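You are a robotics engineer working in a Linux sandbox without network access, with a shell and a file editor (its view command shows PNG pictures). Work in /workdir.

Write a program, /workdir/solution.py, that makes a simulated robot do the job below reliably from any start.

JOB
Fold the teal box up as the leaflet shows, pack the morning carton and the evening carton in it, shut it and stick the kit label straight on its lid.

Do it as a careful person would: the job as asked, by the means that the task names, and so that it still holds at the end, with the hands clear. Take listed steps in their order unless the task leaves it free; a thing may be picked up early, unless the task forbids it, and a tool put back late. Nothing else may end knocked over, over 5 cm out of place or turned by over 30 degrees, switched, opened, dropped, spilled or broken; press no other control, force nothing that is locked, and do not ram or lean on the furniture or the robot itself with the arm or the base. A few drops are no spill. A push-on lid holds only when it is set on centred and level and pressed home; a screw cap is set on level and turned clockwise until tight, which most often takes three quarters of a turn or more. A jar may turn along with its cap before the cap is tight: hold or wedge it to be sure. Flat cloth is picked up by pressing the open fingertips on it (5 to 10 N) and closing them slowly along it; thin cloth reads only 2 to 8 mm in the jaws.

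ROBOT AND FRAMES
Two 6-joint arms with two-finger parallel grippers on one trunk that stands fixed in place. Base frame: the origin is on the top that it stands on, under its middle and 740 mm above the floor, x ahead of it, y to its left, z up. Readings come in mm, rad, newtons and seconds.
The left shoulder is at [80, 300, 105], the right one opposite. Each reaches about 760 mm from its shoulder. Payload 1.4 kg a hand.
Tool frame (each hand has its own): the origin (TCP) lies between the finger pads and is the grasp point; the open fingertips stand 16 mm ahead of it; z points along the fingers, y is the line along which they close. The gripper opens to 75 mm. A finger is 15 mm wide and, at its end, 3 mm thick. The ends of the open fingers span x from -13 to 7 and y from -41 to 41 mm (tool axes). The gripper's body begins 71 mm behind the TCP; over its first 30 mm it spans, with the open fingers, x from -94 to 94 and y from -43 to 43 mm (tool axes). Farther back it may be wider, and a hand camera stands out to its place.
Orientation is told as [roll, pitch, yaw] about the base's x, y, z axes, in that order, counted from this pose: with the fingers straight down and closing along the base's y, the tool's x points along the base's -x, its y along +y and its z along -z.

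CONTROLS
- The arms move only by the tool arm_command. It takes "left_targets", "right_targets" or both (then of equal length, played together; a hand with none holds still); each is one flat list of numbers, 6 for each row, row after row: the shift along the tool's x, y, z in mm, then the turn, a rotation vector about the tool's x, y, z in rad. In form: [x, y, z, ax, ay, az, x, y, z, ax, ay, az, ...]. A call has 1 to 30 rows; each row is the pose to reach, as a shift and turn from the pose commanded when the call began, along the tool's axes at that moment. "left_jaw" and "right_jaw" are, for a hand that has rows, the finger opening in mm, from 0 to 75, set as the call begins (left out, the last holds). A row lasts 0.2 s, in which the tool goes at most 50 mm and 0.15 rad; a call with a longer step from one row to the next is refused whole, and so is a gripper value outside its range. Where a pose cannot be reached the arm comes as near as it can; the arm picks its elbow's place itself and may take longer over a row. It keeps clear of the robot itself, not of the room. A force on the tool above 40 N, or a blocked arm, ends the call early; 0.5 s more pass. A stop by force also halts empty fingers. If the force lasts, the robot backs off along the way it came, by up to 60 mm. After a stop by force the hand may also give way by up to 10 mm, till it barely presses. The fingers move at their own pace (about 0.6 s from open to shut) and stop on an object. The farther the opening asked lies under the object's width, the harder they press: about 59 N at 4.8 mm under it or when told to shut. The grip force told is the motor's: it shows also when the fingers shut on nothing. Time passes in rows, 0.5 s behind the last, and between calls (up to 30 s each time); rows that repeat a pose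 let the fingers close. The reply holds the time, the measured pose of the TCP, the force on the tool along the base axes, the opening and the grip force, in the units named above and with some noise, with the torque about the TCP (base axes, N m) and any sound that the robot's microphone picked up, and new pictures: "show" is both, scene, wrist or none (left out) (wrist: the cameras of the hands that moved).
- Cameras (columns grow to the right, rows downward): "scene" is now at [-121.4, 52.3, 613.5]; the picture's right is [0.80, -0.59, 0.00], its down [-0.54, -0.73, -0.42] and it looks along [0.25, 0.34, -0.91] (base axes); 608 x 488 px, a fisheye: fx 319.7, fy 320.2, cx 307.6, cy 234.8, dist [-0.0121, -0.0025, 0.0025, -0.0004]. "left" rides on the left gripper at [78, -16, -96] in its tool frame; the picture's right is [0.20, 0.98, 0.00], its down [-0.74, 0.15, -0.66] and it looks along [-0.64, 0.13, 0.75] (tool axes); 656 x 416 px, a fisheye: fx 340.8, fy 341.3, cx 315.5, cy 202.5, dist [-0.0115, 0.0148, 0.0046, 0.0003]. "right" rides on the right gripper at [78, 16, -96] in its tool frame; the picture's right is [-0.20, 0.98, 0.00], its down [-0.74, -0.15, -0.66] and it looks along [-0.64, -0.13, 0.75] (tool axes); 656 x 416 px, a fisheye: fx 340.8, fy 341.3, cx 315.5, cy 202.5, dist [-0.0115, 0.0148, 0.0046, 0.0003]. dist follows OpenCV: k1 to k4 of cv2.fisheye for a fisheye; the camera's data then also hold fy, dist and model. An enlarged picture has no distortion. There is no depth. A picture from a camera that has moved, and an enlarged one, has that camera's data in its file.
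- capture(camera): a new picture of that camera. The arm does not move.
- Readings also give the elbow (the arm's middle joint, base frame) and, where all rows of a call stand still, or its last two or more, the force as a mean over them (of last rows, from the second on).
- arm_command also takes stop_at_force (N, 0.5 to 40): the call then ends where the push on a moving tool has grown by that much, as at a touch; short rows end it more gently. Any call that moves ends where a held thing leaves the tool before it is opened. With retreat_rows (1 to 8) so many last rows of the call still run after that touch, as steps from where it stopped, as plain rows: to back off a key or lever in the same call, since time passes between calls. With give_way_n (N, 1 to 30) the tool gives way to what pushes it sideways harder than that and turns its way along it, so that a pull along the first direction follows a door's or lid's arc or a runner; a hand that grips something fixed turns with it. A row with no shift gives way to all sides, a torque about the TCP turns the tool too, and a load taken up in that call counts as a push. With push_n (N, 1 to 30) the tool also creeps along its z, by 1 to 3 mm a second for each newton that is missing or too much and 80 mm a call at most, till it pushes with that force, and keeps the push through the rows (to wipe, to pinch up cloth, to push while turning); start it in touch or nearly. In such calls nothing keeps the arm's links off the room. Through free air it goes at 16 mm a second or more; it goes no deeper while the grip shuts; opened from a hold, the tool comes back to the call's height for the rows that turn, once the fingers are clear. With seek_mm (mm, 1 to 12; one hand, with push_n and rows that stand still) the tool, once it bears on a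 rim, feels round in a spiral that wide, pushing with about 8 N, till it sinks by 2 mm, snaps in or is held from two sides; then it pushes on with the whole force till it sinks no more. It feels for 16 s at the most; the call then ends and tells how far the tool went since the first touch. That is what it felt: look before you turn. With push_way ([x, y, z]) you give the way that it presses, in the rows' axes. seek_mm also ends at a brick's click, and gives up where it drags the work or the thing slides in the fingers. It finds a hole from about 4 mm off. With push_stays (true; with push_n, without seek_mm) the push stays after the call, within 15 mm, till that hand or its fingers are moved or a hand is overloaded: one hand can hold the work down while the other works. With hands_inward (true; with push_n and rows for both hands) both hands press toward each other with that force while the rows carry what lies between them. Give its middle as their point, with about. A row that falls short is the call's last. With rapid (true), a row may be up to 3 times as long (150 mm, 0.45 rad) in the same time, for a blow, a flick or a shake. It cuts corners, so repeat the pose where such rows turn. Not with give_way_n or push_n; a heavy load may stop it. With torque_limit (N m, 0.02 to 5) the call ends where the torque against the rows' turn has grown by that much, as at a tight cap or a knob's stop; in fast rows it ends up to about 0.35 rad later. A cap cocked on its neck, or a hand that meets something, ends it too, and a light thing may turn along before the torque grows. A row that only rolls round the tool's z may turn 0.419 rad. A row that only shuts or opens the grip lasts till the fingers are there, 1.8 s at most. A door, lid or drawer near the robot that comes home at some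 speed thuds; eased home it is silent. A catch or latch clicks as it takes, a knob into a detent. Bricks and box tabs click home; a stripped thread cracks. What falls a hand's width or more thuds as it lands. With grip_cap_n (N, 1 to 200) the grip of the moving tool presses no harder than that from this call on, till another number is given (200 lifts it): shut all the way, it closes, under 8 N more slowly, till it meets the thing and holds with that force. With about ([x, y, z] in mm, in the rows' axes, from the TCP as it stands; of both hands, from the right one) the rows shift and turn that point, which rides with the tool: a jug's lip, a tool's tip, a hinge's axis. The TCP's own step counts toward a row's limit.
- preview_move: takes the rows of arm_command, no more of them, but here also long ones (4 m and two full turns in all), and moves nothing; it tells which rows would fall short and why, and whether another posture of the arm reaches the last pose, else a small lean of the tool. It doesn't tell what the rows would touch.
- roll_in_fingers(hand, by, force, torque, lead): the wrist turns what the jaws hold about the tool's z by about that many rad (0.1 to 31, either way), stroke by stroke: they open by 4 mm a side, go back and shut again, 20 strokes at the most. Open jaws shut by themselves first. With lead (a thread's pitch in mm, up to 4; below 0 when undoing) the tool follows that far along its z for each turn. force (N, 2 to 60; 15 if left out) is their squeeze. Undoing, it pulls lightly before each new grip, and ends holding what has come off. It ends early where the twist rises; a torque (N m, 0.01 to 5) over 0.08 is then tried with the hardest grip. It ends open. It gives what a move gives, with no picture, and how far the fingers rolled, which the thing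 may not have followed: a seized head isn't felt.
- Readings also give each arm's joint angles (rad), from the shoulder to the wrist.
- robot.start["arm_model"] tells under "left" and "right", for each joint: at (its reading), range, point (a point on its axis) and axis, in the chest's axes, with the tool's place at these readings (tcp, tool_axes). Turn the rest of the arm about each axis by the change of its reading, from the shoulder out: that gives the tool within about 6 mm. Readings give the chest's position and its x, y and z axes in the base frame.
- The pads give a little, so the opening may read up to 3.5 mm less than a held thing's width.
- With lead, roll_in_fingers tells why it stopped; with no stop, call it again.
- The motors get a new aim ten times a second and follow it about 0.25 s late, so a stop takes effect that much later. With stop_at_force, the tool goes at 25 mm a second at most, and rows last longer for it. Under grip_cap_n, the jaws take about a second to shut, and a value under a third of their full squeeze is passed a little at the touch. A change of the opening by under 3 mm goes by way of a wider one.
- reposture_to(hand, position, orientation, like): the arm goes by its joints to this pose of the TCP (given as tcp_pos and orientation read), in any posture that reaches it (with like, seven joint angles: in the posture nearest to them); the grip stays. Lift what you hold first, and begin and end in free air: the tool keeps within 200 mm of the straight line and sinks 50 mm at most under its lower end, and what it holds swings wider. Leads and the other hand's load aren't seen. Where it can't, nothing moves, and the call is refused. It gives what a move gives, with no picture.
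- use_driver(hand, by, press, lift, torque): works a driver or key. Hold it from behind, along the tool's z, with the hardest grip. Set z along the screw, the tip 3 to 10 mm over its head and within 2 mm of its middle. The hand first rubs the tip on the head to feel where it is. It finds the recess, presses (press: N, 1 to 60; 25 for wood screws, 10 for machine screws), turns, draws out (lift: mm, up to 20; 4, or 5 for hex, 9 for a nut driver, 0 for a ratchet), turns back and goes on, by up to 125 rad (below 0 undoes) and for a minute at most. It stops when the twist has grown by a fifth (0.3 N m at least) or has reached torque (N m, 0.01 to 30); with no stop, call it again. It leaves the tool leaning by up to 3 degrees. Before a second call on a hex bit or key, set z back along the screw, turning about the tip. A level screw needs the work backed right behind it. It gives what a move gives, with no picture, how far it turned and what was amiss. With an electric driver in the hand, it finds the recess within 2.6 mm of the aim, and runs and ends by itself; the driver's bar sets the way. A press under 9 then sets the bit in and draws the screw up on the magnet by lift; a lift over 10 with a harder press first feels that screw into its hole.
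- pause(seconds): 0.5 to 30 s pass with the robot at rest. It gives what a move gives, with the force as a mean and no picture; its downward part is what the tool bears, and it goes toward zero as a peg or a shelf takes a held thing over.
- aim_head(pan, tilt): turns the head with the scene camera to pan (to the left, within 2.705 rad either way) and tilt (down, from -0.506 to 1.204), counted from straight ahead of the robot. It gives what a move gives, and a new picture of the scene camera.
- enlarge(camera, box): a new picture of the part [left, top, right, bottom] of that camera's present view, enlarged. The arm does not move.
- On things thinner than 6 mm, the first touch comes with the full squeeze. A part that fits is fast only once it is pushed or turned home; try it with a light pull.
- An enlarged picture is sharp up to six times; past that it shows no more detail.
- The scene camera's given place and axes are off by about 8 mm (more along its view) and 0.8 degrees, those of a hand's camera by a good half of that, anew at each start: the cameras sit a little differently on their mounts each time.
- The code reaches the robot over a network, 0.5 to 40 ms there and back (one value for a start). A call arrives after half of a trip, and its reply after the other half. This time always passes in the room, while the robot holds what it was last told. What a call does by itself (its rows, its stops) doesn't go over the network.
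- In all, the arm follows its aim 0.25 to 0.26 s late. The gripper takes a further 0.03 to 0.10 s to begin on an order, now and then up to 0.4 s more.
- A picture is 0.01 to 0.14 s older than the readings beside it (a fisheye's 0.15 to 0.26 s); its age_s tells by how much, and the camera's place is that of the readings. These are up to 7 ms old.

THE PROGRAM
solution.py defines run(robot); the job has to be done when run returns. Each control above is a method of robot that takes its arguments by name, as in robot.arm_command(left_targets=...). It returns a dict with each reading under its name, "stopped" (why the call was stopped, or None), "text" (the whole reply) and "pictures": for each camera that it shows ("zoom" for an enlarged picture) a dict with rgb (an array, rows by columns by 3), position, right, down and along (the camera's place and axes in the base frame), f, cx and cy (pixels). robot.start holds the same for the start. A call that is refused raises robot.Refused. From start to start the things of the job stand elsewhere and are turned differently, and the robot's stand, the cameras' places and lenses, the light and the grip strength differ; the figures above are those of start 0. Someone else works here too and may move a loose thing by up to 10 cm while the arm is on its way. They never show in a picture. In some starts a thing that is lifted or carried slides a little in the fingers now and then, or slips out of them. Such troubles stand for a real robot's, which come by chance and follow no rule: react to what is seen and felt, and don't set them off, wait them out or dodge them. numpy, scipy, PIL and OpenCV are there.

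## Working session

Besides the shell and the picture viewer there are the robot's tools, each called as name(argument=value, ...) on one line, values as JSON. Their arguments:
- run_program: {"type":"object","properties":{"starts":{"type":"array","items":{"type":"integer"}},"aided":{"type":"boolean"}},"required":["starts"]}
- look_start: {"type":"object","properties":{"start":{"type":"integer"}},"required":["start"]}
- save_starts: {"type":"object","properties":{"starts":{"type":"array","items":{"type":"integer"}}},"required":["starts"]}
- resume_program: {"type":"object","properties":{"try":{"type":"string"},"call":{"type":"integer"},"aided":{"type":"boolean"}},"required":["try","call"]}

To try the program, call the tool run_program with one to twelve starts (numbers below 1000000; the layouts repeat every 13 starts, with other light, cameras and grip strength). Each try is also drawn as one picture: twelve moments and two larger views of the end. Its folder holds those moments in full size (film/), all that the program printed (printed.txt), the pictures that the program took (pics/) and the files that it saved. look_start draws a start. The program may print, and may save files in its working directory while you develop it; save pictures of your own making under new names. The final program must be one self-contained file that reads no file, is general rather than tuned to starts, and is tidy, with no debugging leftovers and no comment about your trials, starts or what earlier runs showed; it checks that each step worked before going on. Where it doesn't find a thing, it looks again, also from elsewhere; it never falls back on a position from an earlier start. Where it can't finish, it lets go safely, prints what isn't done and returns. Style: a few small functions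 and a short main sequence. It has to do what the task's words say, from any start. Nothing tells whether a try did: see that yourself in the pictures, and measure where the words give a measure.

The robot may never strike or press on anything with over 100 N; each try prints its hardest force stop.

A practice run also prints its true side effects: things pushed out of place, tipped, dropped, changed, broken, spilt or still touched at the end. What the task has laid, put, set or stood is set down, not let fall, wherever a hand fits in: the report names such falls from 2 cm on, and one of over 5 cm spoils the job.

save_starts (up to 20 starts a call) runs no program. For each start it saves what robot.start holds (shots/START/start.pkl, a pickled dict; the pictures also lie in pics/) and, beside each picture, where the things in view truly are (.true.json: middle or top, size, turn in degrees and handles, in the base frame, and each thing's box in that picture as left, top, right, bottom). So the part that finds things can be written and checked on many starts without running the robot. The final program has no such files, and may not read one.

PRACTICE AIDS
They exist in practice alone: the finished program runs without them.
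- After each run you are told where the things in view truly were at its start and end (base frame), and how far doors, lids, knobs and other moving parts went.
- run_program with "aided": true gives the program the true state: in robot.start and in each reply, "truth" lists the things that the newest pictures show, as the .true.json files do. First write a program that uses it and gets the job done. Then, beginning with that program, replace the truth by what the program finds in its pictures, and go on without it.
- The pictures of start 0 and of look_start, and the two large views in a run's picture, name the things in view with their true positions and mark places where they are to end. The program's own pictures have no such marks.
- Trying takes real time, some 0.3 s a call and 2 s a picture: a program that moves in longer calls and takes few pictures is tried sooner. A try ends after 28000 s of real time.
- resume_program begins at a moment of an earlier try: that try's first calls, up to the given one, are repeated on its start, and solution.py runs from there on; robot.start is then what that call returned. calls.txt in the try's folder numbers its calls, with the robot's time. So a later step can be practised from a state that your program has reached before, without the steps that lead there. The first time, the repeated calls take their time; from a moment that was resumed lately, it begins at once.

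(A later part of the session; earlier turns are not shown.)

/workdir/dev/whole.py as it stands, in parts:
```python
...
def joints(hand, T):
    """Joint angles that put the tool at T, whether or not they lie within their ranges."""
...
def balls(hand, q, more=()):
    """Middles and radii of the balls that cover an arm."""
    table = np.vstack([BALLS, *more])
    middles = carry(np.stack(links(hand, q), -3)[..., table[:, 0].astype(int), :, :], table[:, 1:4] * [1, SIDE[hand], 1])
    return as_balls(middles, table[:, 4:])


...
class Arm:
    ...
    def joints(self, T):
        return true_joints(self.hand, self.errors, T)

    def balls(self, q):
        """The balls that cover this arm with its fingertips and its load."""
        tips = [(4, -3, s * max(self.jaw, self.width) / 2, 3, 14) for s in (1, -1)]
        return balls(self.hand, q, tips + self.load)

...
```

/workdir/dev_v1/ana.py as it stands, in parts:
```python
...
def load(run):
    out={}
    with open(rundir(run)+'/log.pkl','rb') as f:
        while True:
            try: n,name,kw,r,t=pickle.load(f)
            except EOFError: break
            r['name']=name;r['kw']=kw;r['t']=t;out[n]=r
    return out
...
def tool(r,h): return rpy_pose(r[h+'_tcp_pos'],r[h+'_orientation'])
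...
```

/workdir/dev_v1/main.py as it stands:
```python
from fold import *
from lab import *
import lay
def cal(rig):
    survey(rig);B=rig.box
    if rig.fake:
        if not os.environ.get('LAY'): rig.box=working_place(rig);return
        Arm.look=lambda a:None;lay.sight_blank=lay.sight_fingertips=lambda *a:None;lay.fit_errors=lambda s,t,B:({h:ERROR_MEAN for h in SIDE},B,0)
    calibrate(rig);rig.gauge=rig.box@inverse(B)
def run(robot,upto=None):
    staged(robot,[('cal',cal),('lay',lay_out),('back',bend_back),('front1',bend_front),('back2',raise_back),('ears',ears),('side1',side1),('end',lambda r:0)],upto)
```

```bash
cd /workdir/dev; cat > t_.py <<'E'
from ana import *
np.set_printoptions(precision=0,suppress=True,linewidth=220)
for run,n,h in (('76_29',396,'left'),('76_29',407,'left'),('76_32',92,'right'),('76_30',401,'right'),('76_28',284,'right'),('76_34',475,'right')):
    L=load(run);r=L[n];b=balls(h,joints(h,tool(r,h)));print(run,n,len(r['kw'][h+'_targets'])//6,tool(r,h)[:3,3],*[f'{i}{x[:3]}' for i,x in enumerate(b[:13]) if i in (0,1,2,4,5,6,7,12)])
E
python3 t_.py
```

```text
76_29 396 7 [  45. -144.   68.] 0[  67. -139.   93.] 1[ 110. -119.  225.] 2[ 118. -186.  234.] 4[ -21. -149.  186.] 5[ 104. -126.  175.] 6[ 133. -154.  133.] 7[ 129. -105.  127.] 12[104. -64. 316.]
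76_29 407 6 [  61. -144.   66.] 0[  79. -139.   94.] 1[ 102. -121.  231.] 2[ 109. -188.  240.] 4[ -22. -150.  173.] 5[ 103. -127.  181.] 6[ 138. -155.  143.] 7[ 135. -105.  137.] 12[ 96. -64. 321.]
76_32 92 16 [89. 14. 58.] 0[115.  -2.  72.] 1[193. -58. 175.] 2[225.   1. 182.] 4[ 81.  25. 193.] 5[171. -41. 132.] 6[191. -20.  82.] 7[165. -62.  78.] 12[172. -97. 282.]
76_30 401 6 [ 10. 224.  83.] 0[-10. 209. 105.] 1[-61. 169. 230.] 2[-78. 234. 239.] 4[ 62. 233. 208.] 5[-50. 179. 180.] 6[-54. 149. 131.] 7[-82. 191. 133.] 12[-46. 111. 309.]
76_28 284 25 [ 117. -130.   57.] 0[ 120. -133.   90.] 1[  97. -188.  217.] 2[ 114. -135.  256.] 4[  30. -224.  100.] 5[ 111. -162.  176.] 6[ 122. -106.  164.] 7[ 160. -137.  158.] 12[  68. -274.  291.]
76_34 475 30 [ 189. -223.   53.] 0[ 190. -224.   86.] 1[ 176. -276.  216.] 2[ 239. -263.  237.] 4[ 131. -337.   98.] 5[ 184. -249.  173.] 6[ 178. -194.  158.] 7[ 224. -211.  156.] 12[ 107. -290.  301.]
```

```bash
cd /workdir/dev; wc -l *.py; cat lid.py; cat main.py
```

```text
    40 ana.py
    82 box.py
    18 build.py
    65 cal.py
     7 calls.py
     3 e_.py
     8 ed.py
    78 fake.py
  2122 final.py
   108 find.py
   204 fold.py
     6 g2_.py
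    12 g3_.py
    11 g_.py
    56 geo.py
    17 h_.py
    10 i_.py
    20 j_.py
    18 k_.py
   233 kin.py
    14 l_.py
    83 lab.py
   135 label.py
   132 lay.py
   101 lid.py
   215 main.py
    14 meet.py
    26 mont.py
    12 o_.py
   102 pack.py
     9 path.py
   125 plan.py
    22 q1.py
    40 q2.py
    14 r_.py
   304 rig.py
    29 rig0.py
     9 scan.py
   219 see.py
     6 show.py
   146 side.py
     4 t_.py
    10 tf.py
    35 v1.py
    10 v2.py
    16 v3.py
    15 v4.py
  2172 whole.py
    43 why.py
  7180 total
from pack import *

# ---- The lid ----


def fold_wing(arm):
    take_hold(arm.other, on_side)
    lid = panel_frames(arm.rig.folds)["lid"]

    def at(angle, shifted=0, force=0):
        way = lid[:3, :3] @ ray(X, Z, angle + 90)
        where = carry(lid, (76.6, 151, 1.5) + 38 * ray(X, Z, angle)) - 6 * way
        return arm.at(where + shifted, (52, np.interp(angle, [0, 70], [16, 35]), np.interp(angle, [70, 130], [0, 80])), TIP, force * way)

    fold_flap(arm, arm.hand + " wing", at, 2.1, 158)


def fold_tuck(arm):
    """Bends the tuck flap so far alone that it stays springy enough to hold the lid shut; a lid that leans is bent back."""
    def at(lid, tuck, back=0):
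        flap = panel_frames({**folds, "lid": lid, "tuck": tuck})["tuck"] @ shift(0, 210, 1.5) @ turn("x", -np.pi / 2)
        return arm.at((55, 0, 28), (55, 0, 90), (0.5, 0, 16 + back), box=arm.rig.box @ flap)

    take_hold(arm.other, on_side)
    folds = arm.rig.folds
    start = folds.get("lid", 0), folds.get("tuck", 0)
    bent, end = (-0.2 * start[0], 100), (0.2 * start[0], 59)
    arm.travel(at(*start, 50), jaw=50)
    arm.move(at(*start), step=14)
    arm.pinch(30, 1, 6)
    arm.move(*[at(*angles) for angles in np.linspace(start, bent, 21)])
    arm.rig.note("turned", arm)  # dev
    arm.rig.call("pause", seconds=7)
    arm.move(*[at(*angles) for angles in np.linspace(bent, end, 9)])
    folds.update(lid=end[0], tuck=57)
    arm.will_leave((at(*end, 50), 14))


def on_lid(arm, x, y, above=0, force=0, stance=(35, 10, 0)):
    return arm.at((x, y, LID_TOP + 1.5 + above), stance, TIP, -force * Z)


def hold_rim(arm):
    def at(above, force=0):
        return arm.at((85.5, -12, 62 + above), (45, 10, 0), (3, -2, 16), -force * Z)

    arm.rig.park()
    locate(arm.rig)
    arm.travel(at(30), jaw=1)
    arm.land(at(8), at(0), at(0, 3))
    arm.move(at(0, 13))
    arm.rig.note("rim held", arm)  # dev
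    arm.will_leave((at(30), 1))


def draw_lid(arm):
    """A fingertip on the tuck flap first creases the lid, then bends the flap under and draws it in behind the front wall."""
    def at(state, shifted=0):
        back, lid, tuck, spot, force, pull = state
        flap = panel_frames({"back": back, "lid": lid, "tuck": tuck})["tuck"]
        return arm.at(carry(flap, (0, 210 + spot, 0)) + shifted, (35, 30, 90), (5.8, -2.5, 16), flap[:3, :3] @ (0, pull, force))

    hold_rim(arm.other)
    back, lid, tuck = (arm.rig.folds.get(name, 0) for name in ("back", "lid", "tuck"))
    start, begun, creased = (back, lid, tuck, 16, 0.4, 0), (90, lid + 6, 70, 16, 1.8, 0.6), (90, 77, 70, 16, 1.7, 0.6)
    eased, bent, drawn = (88, 43, 56, 29, 0, 0), (90, 47, 107, 29, 3, 0), (90, 69, 114, 29, 3.2, 0.7)
    loosed = (90, 71, 97, 29, 0, 0)
    arm.travel(at(start, 25 * Z)[0], jaw=1)
    arm.move(at(start), at(begun), step=7)
    follow(arm, at, np.linspace(begun, creased, 16), 4, 10)
    arm.rig.call("pause", seconds=7)
    arm.leave(*[at(state) for state in np.linspace(creased, (86, 35, 52, 16, 0, 0), 8)], at((86, 37, 52, 29, 0, 0)))
    arm.rig.note("eased", arm)  # dev
    follow(arm, at, np.r_[np.linspace(eased, bent, 12), np.linspace(bent, drawn, 12)], 4, 6)
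    arm.rig.call("pause", seconds=4)
    arm.move(at(loosed), at(loosed, (0, -22, 10)), step=5)
    arm.rig.note("drawn", arm)  # dev
    arm.leave(at(loosed, (30, -42, 30)), step=10)
    # Should the flap have slipped, the lid now stands half open.
    arm.rig.folds.update(lid=41, tuck=57)


def shut_lid(arm):
    def at(angle, above=0, force=0):
        _, y, z = (0, 51.5, 1.5 + above) + 84 * ray(Z, -Y, angle)
        return on_lid(arm, 10, y, z, force)

    rig = arm.rig
    if rig.folds.get("lid", 0) < 60:
        draw_lid(arm)
        arm.park()
        locate(rig, ["lid", "tuck"])
        rig.folds["tuck"] = 57 if rig.folds["lid"] < 60 else 90
    start = rig.folds["back"] + rig.folds["lid"] - 90
    rig.check(start > 58, "the tuck flap has not gone in")
    arm.travel(at(start, 30), jaw=1)
    arm.move(at(start, 8), *[at(angle, 0, 2) for angle in np.linspace(start, 90, 7)], at(90, 0, 9), step=8)
    rig.call("pause", seconds=8)
    rig.note("pressed", arm)  # dev
    arm.leave(at(90), at(90, 35))
    rig.folds.update(lid=90, tuck=90)
from label import *

# ---- The job ----

# A picture that shows something unforeseen may also leave the reckoning without an answer.
MISHAPS = (Trouble, ValueError, IndexError, cv2.error)


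def list_holds(rig):
    """The ways to hold the box, as arm and grip, each with a function that tells how good places of the box are for it."""
    return {(arm, grip): judge(rig, hand, lambda stand_in: take_hold(stand_in, grip)) for hand, arm in rig.arms.items()
            for grip in [on_front] + [on_side] * int(rig.folds.get(hand + " outer", 0) > 80)}


def slide(arm, grip, merit, goal):
    """Takes hold of the box and slides it to a goal, by way of a place that leaves the arm room."""
    def worst(places):
        return np.min([merit(blend(end, places, share)) for end in (start, goal) for share in (0.35, 0.7)] + [merit(places)], 0)

    take_hold(arm, grip)
    start, held = arm.rig.box, inverse(arm.rig.box) @ arm.goal
    if worst(halfway := blend(start, goal, 0.5)) < 6:
        halfway = best_place(arm.rig, worst, halfway)[1]
    try:
        arm.move(*shift(z=2) @ [start, halfway, goal] @ held, (goal @ held, -8 * Z), step=12)
    finally:
        arm.rig.box = place(*place_of(arm.goal @ inverse(held)))
    arm.rig.note(f"slid {place_of(goal) * [1, 1, 57.3]}", arm)  # dev
    locate(arm.rig)


def move_box(rig, holds, goal, worker):
    """Slides the box to a goal, by preference not with the working hand; if need be the grip is changed on the way."""
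    def liking(first, last):
        room = min(holds[first](rig.box), holds[last](goal), 6)
        return room + 3 * (first == last) + (first[0].grip is first[1]) + (last[0].hand != worker) + (last[1] is on_side) / 2

    first, last = max(itertools.product(holds, holds), key=lambda pair: liking(*pair))
    if first != last:
        slide(*first, holds[first], best_place(rig, all_of(holds[first], holds[last]), goal)[1])
    slide(*last, holds[last], goal)


def make_room(rig, merits):
    """The hand with the best merit, if need be after the box has been slid to a better place."""
    score, hand = best((merit(rig.box), hand) for hand, merit in merits.items())
    rig.note(f">> {getattr(__import__('sys')._getframe(1).f_locals.get('step'), '__name__', 'pack')} {hand} {score:.0f}")  # dev
    if score < 8 and rig.folds.get("front", 0) > 30 > rig.folds.get("lid", 0):
        holds = list_holds(rig)
        better, goal, other = best((*best_place(rig, all_of(merit, any_of(*holds.values())), rig.box), hand) for hand, merit in merits.items())
        rig.note(f"better {other} {better:.0f} {place_of(goal) * [1, 1, 57.3]}")  # dev
        if better > score + 3:
            move_box(rig, holds, goal, other)
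            return other
    return hand


def perform(rig, step, hands, panels, *demands):
    """Takes a step with the hand that has most room for it, and measures the panels that it is to fold."""
    hand = make_room(rig, {hand: all_of(judge(rig, hand, step), *demands) for hand in hands})
    rig.mishaps.append(((step, hand), rig.box))
    step(rig.arms[hand])
    rig.mishaps.pop()
    for arm in (rig.arms[hand], rig.arms[hand].other):
        if not arm.grip:
            arm.park()
    locate(rig, panels)
    rig.save(rig.stage)  # dev


def fold(rig, panel, least, step):
    """Folds a panel unless it stands at an angle already, and once more if it springs back too far."""
    for slack in (0, 4):
        if rig.folds.get(panel, 0) < least - slack:
            perform(rig, step, [hand for hand in SIDE if hand in panel] or SIDE, [panel])
    rig.check(rig.folds[panel] > least - 12, f"the {panel} panel springs back")


def get_bearings(rig):
    survey(rig)
    calibrate(rig)
    survey(rig)
    locate(rig)


def fold_walls(rig):
    """Before a standing leaflet there is no room to tip the box until its lid is raised all the way."""
    if not rig.folds.get("back"):
        lay_out(rig, [lift_lid, bend_back] + ([] if rig.walls else [bend_front, grip_front]))
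        rig.save(rig.stage)  # dev
    fold(rig, "back", 8, lift_lid)
    fold(rig, "back", 35, bend_back)
    if rig.folds.get("front", 0) < 30 and not rig.folds.get("base"):
        if rig.walls and rig.folds["back"] < 60:
            lay_out(rig, [raise_back])
            fold(rig, "back", 60, raise_back)
        lay_out(rig, [bend_front, grip_front])
    fold(rig, "front", 35, bend_front)
    fold(rig, "back", 68, raise_back)


def first_hand(rig):
    """The hand on whose side the box had better be closed first."""
    def worst(hand, other):
        return min(best_place(rig, judge(rig, *task), rig.box)[0]
                   for task in ((hand, raise_side), (hand, close_first_side), (other, close_second_side)))

    return max(itertools.permutations(SIDE), key=lambda hands: worst(*hands))


def ears(hand):
    return [hand + " front ear", hand + " back ear"]


def fold_ears(rig, hand):
    for ear, step in zip(ears(hand), (fold_front_ear, fold_back_ear)):
        fold(rig, ear, 78, step)


def fold_side(rig, hand, close):
    """The far ears serve to prop the walls, so they are folded first, and anew if they have been splayed."""
    for side in (rig.arms[hand].other.hand, hand):
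        if rig.folds.get(side + " outer", 0) < 30:
            fold_ears(rig, side)
    if rig.folds.get(hand + " outer", 0) < 30:
        fold(rig, hand + " outer", 36, raise_side)
    if not rig.arms[hand].clicked or rig.folds[hand + " outer"] < 75:
        perform(rig, close, [hand], [hand + " outer"])
    rig.check(rig.folds[hand + " outer"] > 75, f"the {hand} side springs open")
    rig.folds.update(dict.fromkeys(side_panels(hand) + ears(hand), 90))


def pack_carton(rig, name, height):
    rig.park()
    if name not in rig.things:
        if is_packed(rig, name, height):
            return
        rig.things.update(search(rig, [name]))
    make_room(rig, {hand: suits_carton(arm, rig.things[name], height) for hand, arm in rig.arms.items()})
    rig.park()
    pack(rig, name, height)
    rig.park()
    rig.check(is_packed(rig, name, height), f"the {name} carton is not in the box")


def shut_box(rig):
    """A lid that has come open again is taken up where it stands, unless it has to be bent back first."""
    lid = rig.folds.get("lid", 0)
    if lid < 28:
        for hand in SIDE:
            fold(rig, hand + " wing", 86, fold_wing)
    if 52 < lid < 60 or not rig.folds.get("tuck"):
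        perform(rig, fold_tuck, SIDE, ["lid"])
    perform(rig, shut_lid, SIDE, ["lid"], suits_label(rig))
    rig.check(rig.folds["back"] + rig.folds["lid"] > 174, "the lid springs open")


def stick_label(rig):
    arm, spot, camera = take_label(rig)
    locate(rig)
    target = lay_label(arm, spot, camera)
    smooth_label(arm)
    rig.park()
    find_label(rig, target)


def let_go(rig):
    """Gets both hands clear, whatever has just stopped them."""
    for _ in range(4):
        try:
            for arm in rig.arms.values():
                arm.load = []
            return rig.park()
        except Trouble:
            rig.note(f"while letting go: {__import__('sys').exc_info()[1]}")  # dev
            continue


def persist(rig, stage, *arguments, panels=(), tries=4):
    """Does a stage of the job; after a mishap it lets go, looks at the box and at these panels and takes the stage up again."""
    if rig.skip(stage, arguments): return  # dev
    for tried in range(tries):
        try:
            if tried and rig.borders is not None:
                locate(rig, panels)
            return stage(rig, *arguments)
        except MISHAPS:
            rig.failed()  # dev
            let_go(rig)
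            if tried == tries - 1:
                raise


def fold_up(rig):
    persist(rig, get_bearings)
    persist(rig, fold_walls, panels=["base", "back", "front"], tries=8)
    first, second = first_hand(rig)
    first, second = rig.__dict__.setdefault("order", (first, second))  # dev
    for hand, close in ((first, close_first_side), (second, close_second_side)):
        persist(rig, fold_side, hand, close, panels=side_panels(hand) + ears(hand) + ears(second), tries=8)


def run(robot):
    rig, undone = Rig(robot), ["folding the box up", "packing the cartons", "shutting the box", "sticking the label on"]
    try:
        fold_up(rig)
        del undone[0]
        persist(rig, pack_carton, "morning", CARD)
        persist(rig, pack_carton, "evening", CARD + TOPS["morning"])
        del undone[0]
        persist(rig, shut_box, panels=["lid", "left wing", "right wing"], tries=6)
        del undone[0]
        persist(rig, stick_label)
    except MISHAPS as mishap:
        print(f"Stopped: {mishap}. Not done: {', '.join(undone)}.")
```

```bash
cd /workdir/dev; cat side.py; cat fold.py
```

```text
from fold import *

# ---- The double side walls ----


def side_panels(hand):
    return [f"{hand} {panel}" for panel in ("outer", "top", "inner")]


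def behind_side(arm, angle, force=0, shifted=0):
    where = (88.2, -26, 1.5) + 104 * ray(X, Z, angle) + shifted
    return arm.at(where, (np.interp(angle, [20, 90], [42, 10]), angle / 3.5, (angle - 96) / 4), TIP, force * ray(X, Z, angle + 90))


def raise_side(arm):
    """The other hand lifts the box, so that this one gets under the flat side wall and can bend it up."""
    holder, held = arm.other, on_side if arm.rig.folds.get(arm.other.hand + " inner") else on_front
    take_hold(holder, held)
    arm.travel(behind_side(arm, 10, shifted=38 * X + 50 * Z), jaw=1)
    holder.move(held(holder), held(holder, 72), held(holder, 72, lifted=55), step=12)
    arm.move(behind_side(arm, 10, shifted=38 * X), behind_side(arm, 10), step=14)
    arm.rig.play({arm: arm.way([behind_side(arm, 20, 0.7)], 9), holder: holder.way([held(holder, 72), held(holder, 72, 6)], 9)})
    arm.rig.note("down", arm, holder)  # dev
    arm.move(*[behind_side(arm, angle, 0.9) for angle in range(30, 91, 10)])
    holder.move(held(holder, force=8), rest=15)
    arm.rig.note("up", arm)  # dev
    arm.rig.folds[arm.hand + " outer"] = 48
    arm.leave(*[behind_side(arm, angle) for angle in range(80, 35, -10)], behind_side(arm, 40, shifted=30 * X + 30 * Z))


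def wedge_ears(arm):
    """Drags the back wall upright by its ear and bears on both ears with the fingers' flat, which keeps both walls up.

    The nearer to the wall the fingers land on the ear, the more they raise it.
    """
    def at(angle, push=(0, 0, 0), shifted=0):
        return arm.at((86, 38.5, 1.5) + 58 * ray(Y, Z, angle) + shifted, (65, 30, 0), (-5, -5.3, -2), push)

    start, lead = np.clip(arm.rig.folds["back"], 66, 82) + 37 - arm.bias, 1.5 * Y
    arm.travel(at(start, shifted=30 * Z), jaw=1)
    for most in (1.8, 3, 99):
        arm.land(at(start, shifted=lead + 8 * Z), at(start, shifted=lead), at(start, -3.5 * Z, lead))
        arm.rig.note(f"landed {lead[1]:.1f}", arm)  # dev
        if abs(short := arm.where(pose=at(start)[0])[1] - arm.where()[1]) < most:
            break
        arm.move(at(start, shifted=lead + 8 * Z))
        lead = lead + 0.8 * short * Y
    arm.move(*[at(angle, (0, 0.02 * (100 - angle), -5)) for angle in np.linspace(start, 131, 8)], at(131, -13 * Z), rest=1)
    arm.rig.note("wedged", arm)  # dev
    arm.will_leave((at(131, shifted=10 * Z), 1), (at(131, shifted=(45, -15, 28)), 1), springs={"back": 75})
    arm.rig.folds["back"] = 87


def prop_walls(arm):
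    """Props the front and the back wall with the other hand. Too low, their ears block the side's top; too high, they do themselves."""
    rig, prop = arm.rig, arm.other
    take_hold(arm, on_front)
    arm.move(on_front(arm, 89, 8))
    for _ in range(2):
        prop.release()
        locate(rig)
        wedge_ears(prop)
        locate(rig)
        if abs(short := 87.5 - rig.folds["back"]) < 3.6:
            rig.folds["front"], prop.springs["front"] = 87, 60
            arm.will_leave((on_front(arm, 89, above=50), 30))
            return arm.release()
        prop.bias = np.clip(prop.bias + 0.6 * short, -5, 5)
    raise Trouble("the back wall does not stand upright")


def astride(arm, depth, lean, jaw, push=(-1.5, 0, 0), angle=90):
    """The outer fingertip against the outer wall, so far below its top."""
    where = (89.7, -8, 1.5) + (59 - depth) * ray(X, Z, angle)
    return arm.at(where, (lean, 28, 0), (0.5, -jaw / 2, 16), push)


def roll_over(arm):
    """Pushes the outer wall upright and the inner one over its top, and ends with the fingers astride them."""
    def rolling(angle, jaw=0):
        way = ray(X, Z, angle + 90)
        return arm.at((88, -8, 60.6) + 46 * ray(X, Z, angle) - 4 * way, (12, 28, 0), (0.5, jaw / 2, 16), 1.4 * way - 0.3 * X)

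    arm.clicked = False
    outer, top, inner = (arm.rig.folds.get(name, 0) for name in side_panels(arm.hand))
    if top + inner < 45:
        arm.travel(behind_side(arm, 30, shifted=35 * X + 30 * Z), jaw=1)
        arm.move(*[behind_side(arm, angle, 0.7) for angle in np.linspace(30, 90, 8)])
        arm.move(*[rolling(angle) for angle in range(95, 150, 6)])
        arm.move(rolling(155, 20), rolling(160, 45), *[rolling(angle, 60) for angle in range(165, 190, 4)], jaw=60)
    elif outer < 75:
        arm.travel(astride(arm, -45, 45, OPEN, 0 * X, 32), jaw=OPEN)
        arm.move(*[astride(arm, 13, np.interp(angle, [45, 90], [45, 12]), OPEN, -0.5 * X, angle) for angle in range(30, 91, 10)])
    else:
        arm.travel(astride(arm, -30, 12, 30, 0 * X), jaw=60)
        arm.move(astride(arm, 13, 12, 30, 0 * X), step=12)
    arm.move(astride(arm, 13, 12, 46), astride(arm, 15, 12, 46), astride(arm, 18, 12, 46), jaw=46, rest=2)
    arm.rig.note("rolled", arm)  # dev
    arm.rig.check(arm.pose[2, 3] < arm.goal[2, 3] + 14, f"the {arm.hand} side catches on the ears")
    arm.rig.call("pause", seconds=9)


def seat_tab(arm):
    """Squeezes the two walls lightly and strokes down them, which sinks the tab into its slot, then presses it home."""
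    def stroke(depth, force=0):
        return arm.at((85, -28 + 0.53 * max(depth, 38), 60.6 - depth), (0, 28, 0), TIP, (0, 0.3 * force, -force))

    def on_top(height, force=0):
        return arm.at((80.5, -5, height), (66, 25, 0), (-4, -4.3, 2), (0.1 * force, 0, -force))

    rig = arm.rig
    rig.folds.update(dict.fromkeys(side_panels(arm.hand), 90))
    arm.will_leave((stroke(-22), 46))
    arm.move(astride(arm, 26, 4, 46), astride(arm, 38, -3, 46, (-1, 0, -4)), step=8)
    for _ in range(2):
        arm.move(astride(arm, 38, -3, 36, (-0.5, 0, -2)), jaw=36)
        arm.move(*[astride(arm, 38, -2, jaw, -2 * Z) for jaw in (28, 20, 12)], *[stroke(38, force) for force in (2, 3, 5)],
                 *[stroke(depth, 7) for depth in range(41, 53, 2)], stroke(51, 4), jaw=8.9, cap=25)
        rig.note("stroked", arm)  # dev
        if arm.clicked:
            break
    rig.check(arm.clicked or arm.squeeze > 1.5, f"the {arm.hand} side's walls are not between the fingers")
    arm.will_leave((stroke(-22), 30))
    arm.travel(on_top(85), jaw=1)
    arm.land(on_top(70), on_top(62, 3))
    arm.move(on_top(62, 14), rest=4)
    rig.note("pressed", arm)  # dev
    arm.leave(on_top(63), on_top(85))
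    rig.check(arm.clicked, f"the {arm.hand} tab did not click into its slot")


def close_first_side(arm):
    """The front and the back wall have to be held up until the side is clamped."""
    prop_walls(arm)
    arm.park()
    locate(arm.rig)
    roll_over(arm)
    seat_tab(arm)
    arm.other.springs = {}
    grip_side(arm)


def close_second_side(arm):
    take_hold(arm.other, on_side)
    roll_over(arm)
    seat_tab(arm)
from lay import *

# ---- Back wall, front wall and ears ----


def hold(arm, spot, force, stance):
    """Presses the flat card onto the table with the shut fingers."""
    def at(z, force=0):
        return arm.at((*spot, z), stance, CORNER, -force * Z)

    arm.other.park()
    arm.travel(at(35), jaw=1)
    arm.move(at(20), at(12), at(7), at(CARD), at(CARD, force))
    arm.will_leave((at(35), 1))


def follow(arm, at, angles, parts, most):
    """Goes along an arc in several parts, each of which makes up for the hand's lag in the one before."""
    lag = np.zeros(3)
    for part in np.array_split(angles, parts):
        arm.move(*[at(angle, lag) for angle in part], step=14)
        behind = arm.lag(at(part[-1], 0))
        arm.rig.note(f"follow {np.round(part[-1])} {behind}", arm)  # dev
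        arm.rig.check(length(behind) < 2 * most, f"the {arm.hand} hand is stuck")
        lag = np.clip(lag + behind, -most, most)


def take_edge(arm, x):
    """One open finger's corner presses against the wing's cut edge and takes it up by friction; tells whether it held."""
    point, outward, radius = (CORNER[0], -22.5, CORNER[2]), ray(Y, X, 19), 178 - 0.347 * x

    def at(angle, behind=0, force=0, lift=0):
        spot = (x, 51.5, 0) + radius * ray(Y, Z, angle) + behind * outward
        edge = shift(*arm.mirror * spot) @ hinged(0 * Z, "z", -19 * arm.side) @ hinged(0 * Z, "x", 0.5 * angle - 8)
        push = lift * ray(Y, Z, angle + 90) - force * ray(outward, Z, angle)
        return arm.at(0 * Z, (30, 0, 90), point, box=arm.rig.box @ edge)[0], arm.rig.box[:3, :3] @ (arm.mirror * push)

    arm.travel(at(14, 16), jaw=45)
    arm.move(*[at(angle, 8) for angle in (8, 4, 2, 1)], at(0, 7, 0, -2), at(0, 3, 1.5, -1.5), at(0, 0, 3.5, -1), at(0, 0, 5.5, -1), rest=1)
    arm.will_leave((at(32, 25), 45))
    arm.rig.note("bite", arm, point=point)  # dev
    arm.move(at(0, 0, 5.5, -0.5), *[at(a, 0, min(5.5, 7 - a / 10), min(1.2, a / 8)) for a in np.r_[0:2:0.4, 2:8:1.2, 8:41:2.5]])
    arm.rig.note("lifted", arm, point=point)  # dev
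    if held := length(arm.where(point)[1:] - [51.5, 0]) > radius - 7:
        arm.rig.call("pause", seconds=4)
        arm.rig.folds["back"] = 14
        arm.move(*[at(20 + 20 * share, 0, 3 * share, share) for share in (0.8, 0.6, 0.4, 0.2, 0)], at(20, 9))
    return held


def lift_lid(arm):
    hold(arm.other, (0, -10), 13, (25, 0, 90))
    arm.rig.check(any(take_edge(arm, x) for x in (95, 103, 88)), "the finger slips off the card's edge")


def sweep_back(arm, stance, force, top):
    """The shut fingers reach behind the wing's edge and lead the lid and the back wall up; the crease needs time to set."""
    start = arm.rig.folds.get("back") or 18

    def at(angle, shifted=0, force=0, bite=0):
        upright = max(angle, 90)
        where = (97, 51.5, 1.5) + 145 * ray(Y, Z, angle) - min(19, 1.5 * start) * ray(Y, Z, upright) - 4 * ray(Y, Z, upright + 90)
        push = force * ray(Y, Z, angle + 90) - bite * max(0, np.cos(np.radians(angle))) ** 2 * ray(Y, Z, angle)
        return arm.at(where + shifted, stance(angle), CORNER, push)

    behind = (12 + start / 6) * Y
    arm.travel(at(start, behind + 40 * Z), jaw=1)
    arm.move(at(start, behind), at(start), at(start, bite=2.6), step=12)
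    arm.rig.will_sweep(back=min(top - 14, 100))
    follow(arm, lambda angle, lag: at(angle, lag, force * min(1, (angle - start) / 20), 2.6), np.linspace(start + 4, top, 16), 4, 15)
    arm.rig.call("pause", seconds=9)
    arm.rig.folds["back"] = 0.54 * top
    arm.move(*[at(top - share * (0.42 * top + 10), 0, (1 - share) * force) for share in np.linspace(0, 1, 9)], step=16)
    arm.rise(35)


def bend_back(arm):
    hold(arm.other, (34, -22), 13, (25, 3, 90))
    sweep_back(arm, lambda angle: (35, min(0.3 * angle - 10, 14), min(70 + angle / 3, 90)), 1.1, 98)


def raise_back(arm):
    hold(arm.other, (120, 0), 13, (40, 0, 0))
    sweep_back(arm, lambda angle: (38, 8, 90), 1.3, 142)


def tip_over(arm):
    """Presses the raised lid down, so that the box comes to lie on it or to lean on what stands behind."""
    def on_lid(angle, above=0):
        return arm.at((40, 51.5, 5 + above) + 95 * ray(Y, Z, angle), (25, max(0, angle - 50), 90), CORNER)

    rig = arm.rig
    back, lowest = rig.folds.get("back") or 47, 23 if rig.walls else 3
    arm.travel(on_lid(back + 12, 25), jaw=1)
    arm.move(*[on_lid(angle) for angle in np.linspace(back + 10, lowest, 12)], step=12)
    rig.folds.update(back=back, base=lowest - back)
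    rig.note("tipped", arm)  # dev
    arm.leave(on_lid(lowest, 60))
    arm.park()
    locate(rig, ["base"])
    rig.check(rig.folds["base"] < -18, "the box does not stay on its back")


def bend_front(arm):
    """Takes the front wall, which stands in the air while the box lies on its back, and folds it against the table."""
    def on_wall(tilt, slope, before=0, above=0):
        box = arm.rig.box @ hinged((0, 51.5, 0), "x", -tilt) @ hinged((0, -51.5, 1.5), "x", tilt + 90 - slope)
        return arm.at((30, -51.5 - before, 34 - before / 4 + above), (30, 0, 90), CORNER, box=box)

    arm.other.park()
    if not arm.rig.folds.get("base"):
        tip_over(arm)
    tilt = -arm.rig.folds["base"]
    arm.travel(on_wall(tilt, tilt + 35, 22, 45), jaw=60)
    arm.move(on_wall(tilt, tilt + 35, 22), step=12)
    arm.pinch(30, 1, 6)
    arm.rig.note("pinched", arm)  # dev
    arm.move(*[on_wall(share * tilt, 102 + share * (tilt - 67), share * 22) for share in np.linspace(1, 0, 14)], rest=14)
    arm.rig.folds.update(base=0, front=54)
    arm.move(on_wall(0, 85))
    arm.will_leave((on_wall(0, 85, 20, 10), 50), (on_wall(0, 85, 20, 50), 50))


def on_front(arm, slope=91, force=0, lifted=0, above=0):
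    box = shift(z=lifted) @ arm.rig.box @ hinged((0, -51.5, 1.5), "x", 90 - slope)
    lean = 20 if arm.rig.folds.get(arm.hand + " outer") else 33
    return arm.at((62, -51.5, 32 + above), (lean, 0, 90), CORNER, -force * Z, box)


def on_side(arm, slope=90, force=0, lifted=0):
    along = -5 if arm.rig.folds.get(arm.other.hand + " inner", 0) > 75 else 12
    return arm.at((85, along, 26 + lifted), (0, 50, 0), TIP, -force * Z)


def grip_front(arm):
    """Takes the leaning front wall between the upright fingers, which sets it upright, and presses it onto the table."""
    def astride_front(slope, above=0):
        return shift(*arm.rig.box[:3, 1] * (3 - 45 * np.cos(np.radians(slope)))) @ on_front(arm, 85, above=above - 2)[0], 0 * Z

    slope = arm.rig.folds.get("front", 54)
    arm.travel(astride_front(slope, 50), jaw=50)
    arm.move(astride_front(slope), step=14)
    arm.pinch(40, 1, 6)
    arm.grip, arm.rig.folds["front"], rest = on_front, 90, max(slope - 2, 62)
    arm.will_leave((astride_front(rest, 5), 50), (astride_front(rest, 50), 50), springs={"front": rest})
    if slope < 60:
        arm.move(on_front(arm), on_front(arm, 100, 6), rest=20)
    arm.move(on_front(arm), on_front(arm, force=8))
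    arm.rig.note("gripped", arm, point=CORNER)  # dev


def grip_side(arm):
    """Clamps a finished side wall, and with it the ears within."""
    before = shift(*arm.rig.box[:3, :3] @ [15 * arm.side, -35, 0]) @ on_side(arm, lifted=60)[0], 0 * Z
    arm.travel(before, jaw=34)
    arm.move(on_side(arm, lifted=50), on_side(arm), step=14)
    arm.pinch(45, 6.5, 12)
    arm.grip = on_side
    arm.will_leave((on_side(arm, lifted=50), 30), (before, 30))
    arm.move(on_side(arm, force=8))
    arm.rig.note("clamped", arm)  # dev


def take_hold(arm, grip):
    if arm.grip is not grip:
        arm.rig.park()
        locate(arm.rig)
        (grip_front if grip is on_front else grip_side)(arm)
        locate(arm.rig)


def fold_flap(arm, name, at, force, top):
    """Pushes an ear or a wing well past its place, to which it then springs back."""
    start = arm.rig.folds.get(name, 0)
    arm.travel(at(start - 24, 35 * X + 25 * Z), jaw=1)
    arm.move(at(start - 24, 25 * X), at(start - 24), step=14)
    follow(arm, lambda angle, lag: at(angle, lag, force), np.linspace(start, top, 12), 3, 8)
    arm.rig.call("pause", seconds=5)
    arm.rig.folds[name] = 88
    arm.leave(*[at(angle) for angle in (130, 110, 90, 70)], at(70, 30 * X + 28 * Z))


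def fold_ear(arm, wall):
    """The push on a back ear raises the back wall for a while."""
    def at(angle, shifted=0, force=0):
        stance, slope = (21, 0, 90), rest
        if wall == "back":
            *stance, slope = (np.interp(angle, *course) for course in (([90, 140], [53, 42]), ([0, 50], [15, 33]), ([65, 125], [0, 80]),
                                                                       ([0, 20, 70, 130], [rest, 88, 86, 74])))
        way = ray(X, -s * Y, angle + 90)
        where = carry(hinged((0, s * 51.5, 1.5), "x", s * (slope - 90)), (85, s * 51.5, 34) + 34 * ray(X, -s * Y, angle) - 8 * way)
        return arm.at(where + shifted, stance, TIP, force * way)

    take_hold(arm.other, on_front)
    s, rest = PANELS[wall][1][1], arm.rig.folds[wall]
    fold_flap(arm, f"{arm.hand} {wall} ear", at, 1.3, 154 + 4 * s)


def fold_front_ear(arm):
    fold_ear(arm, "front")


def fold_back_ear(arm):
    fold_ear(arm, "back")
```

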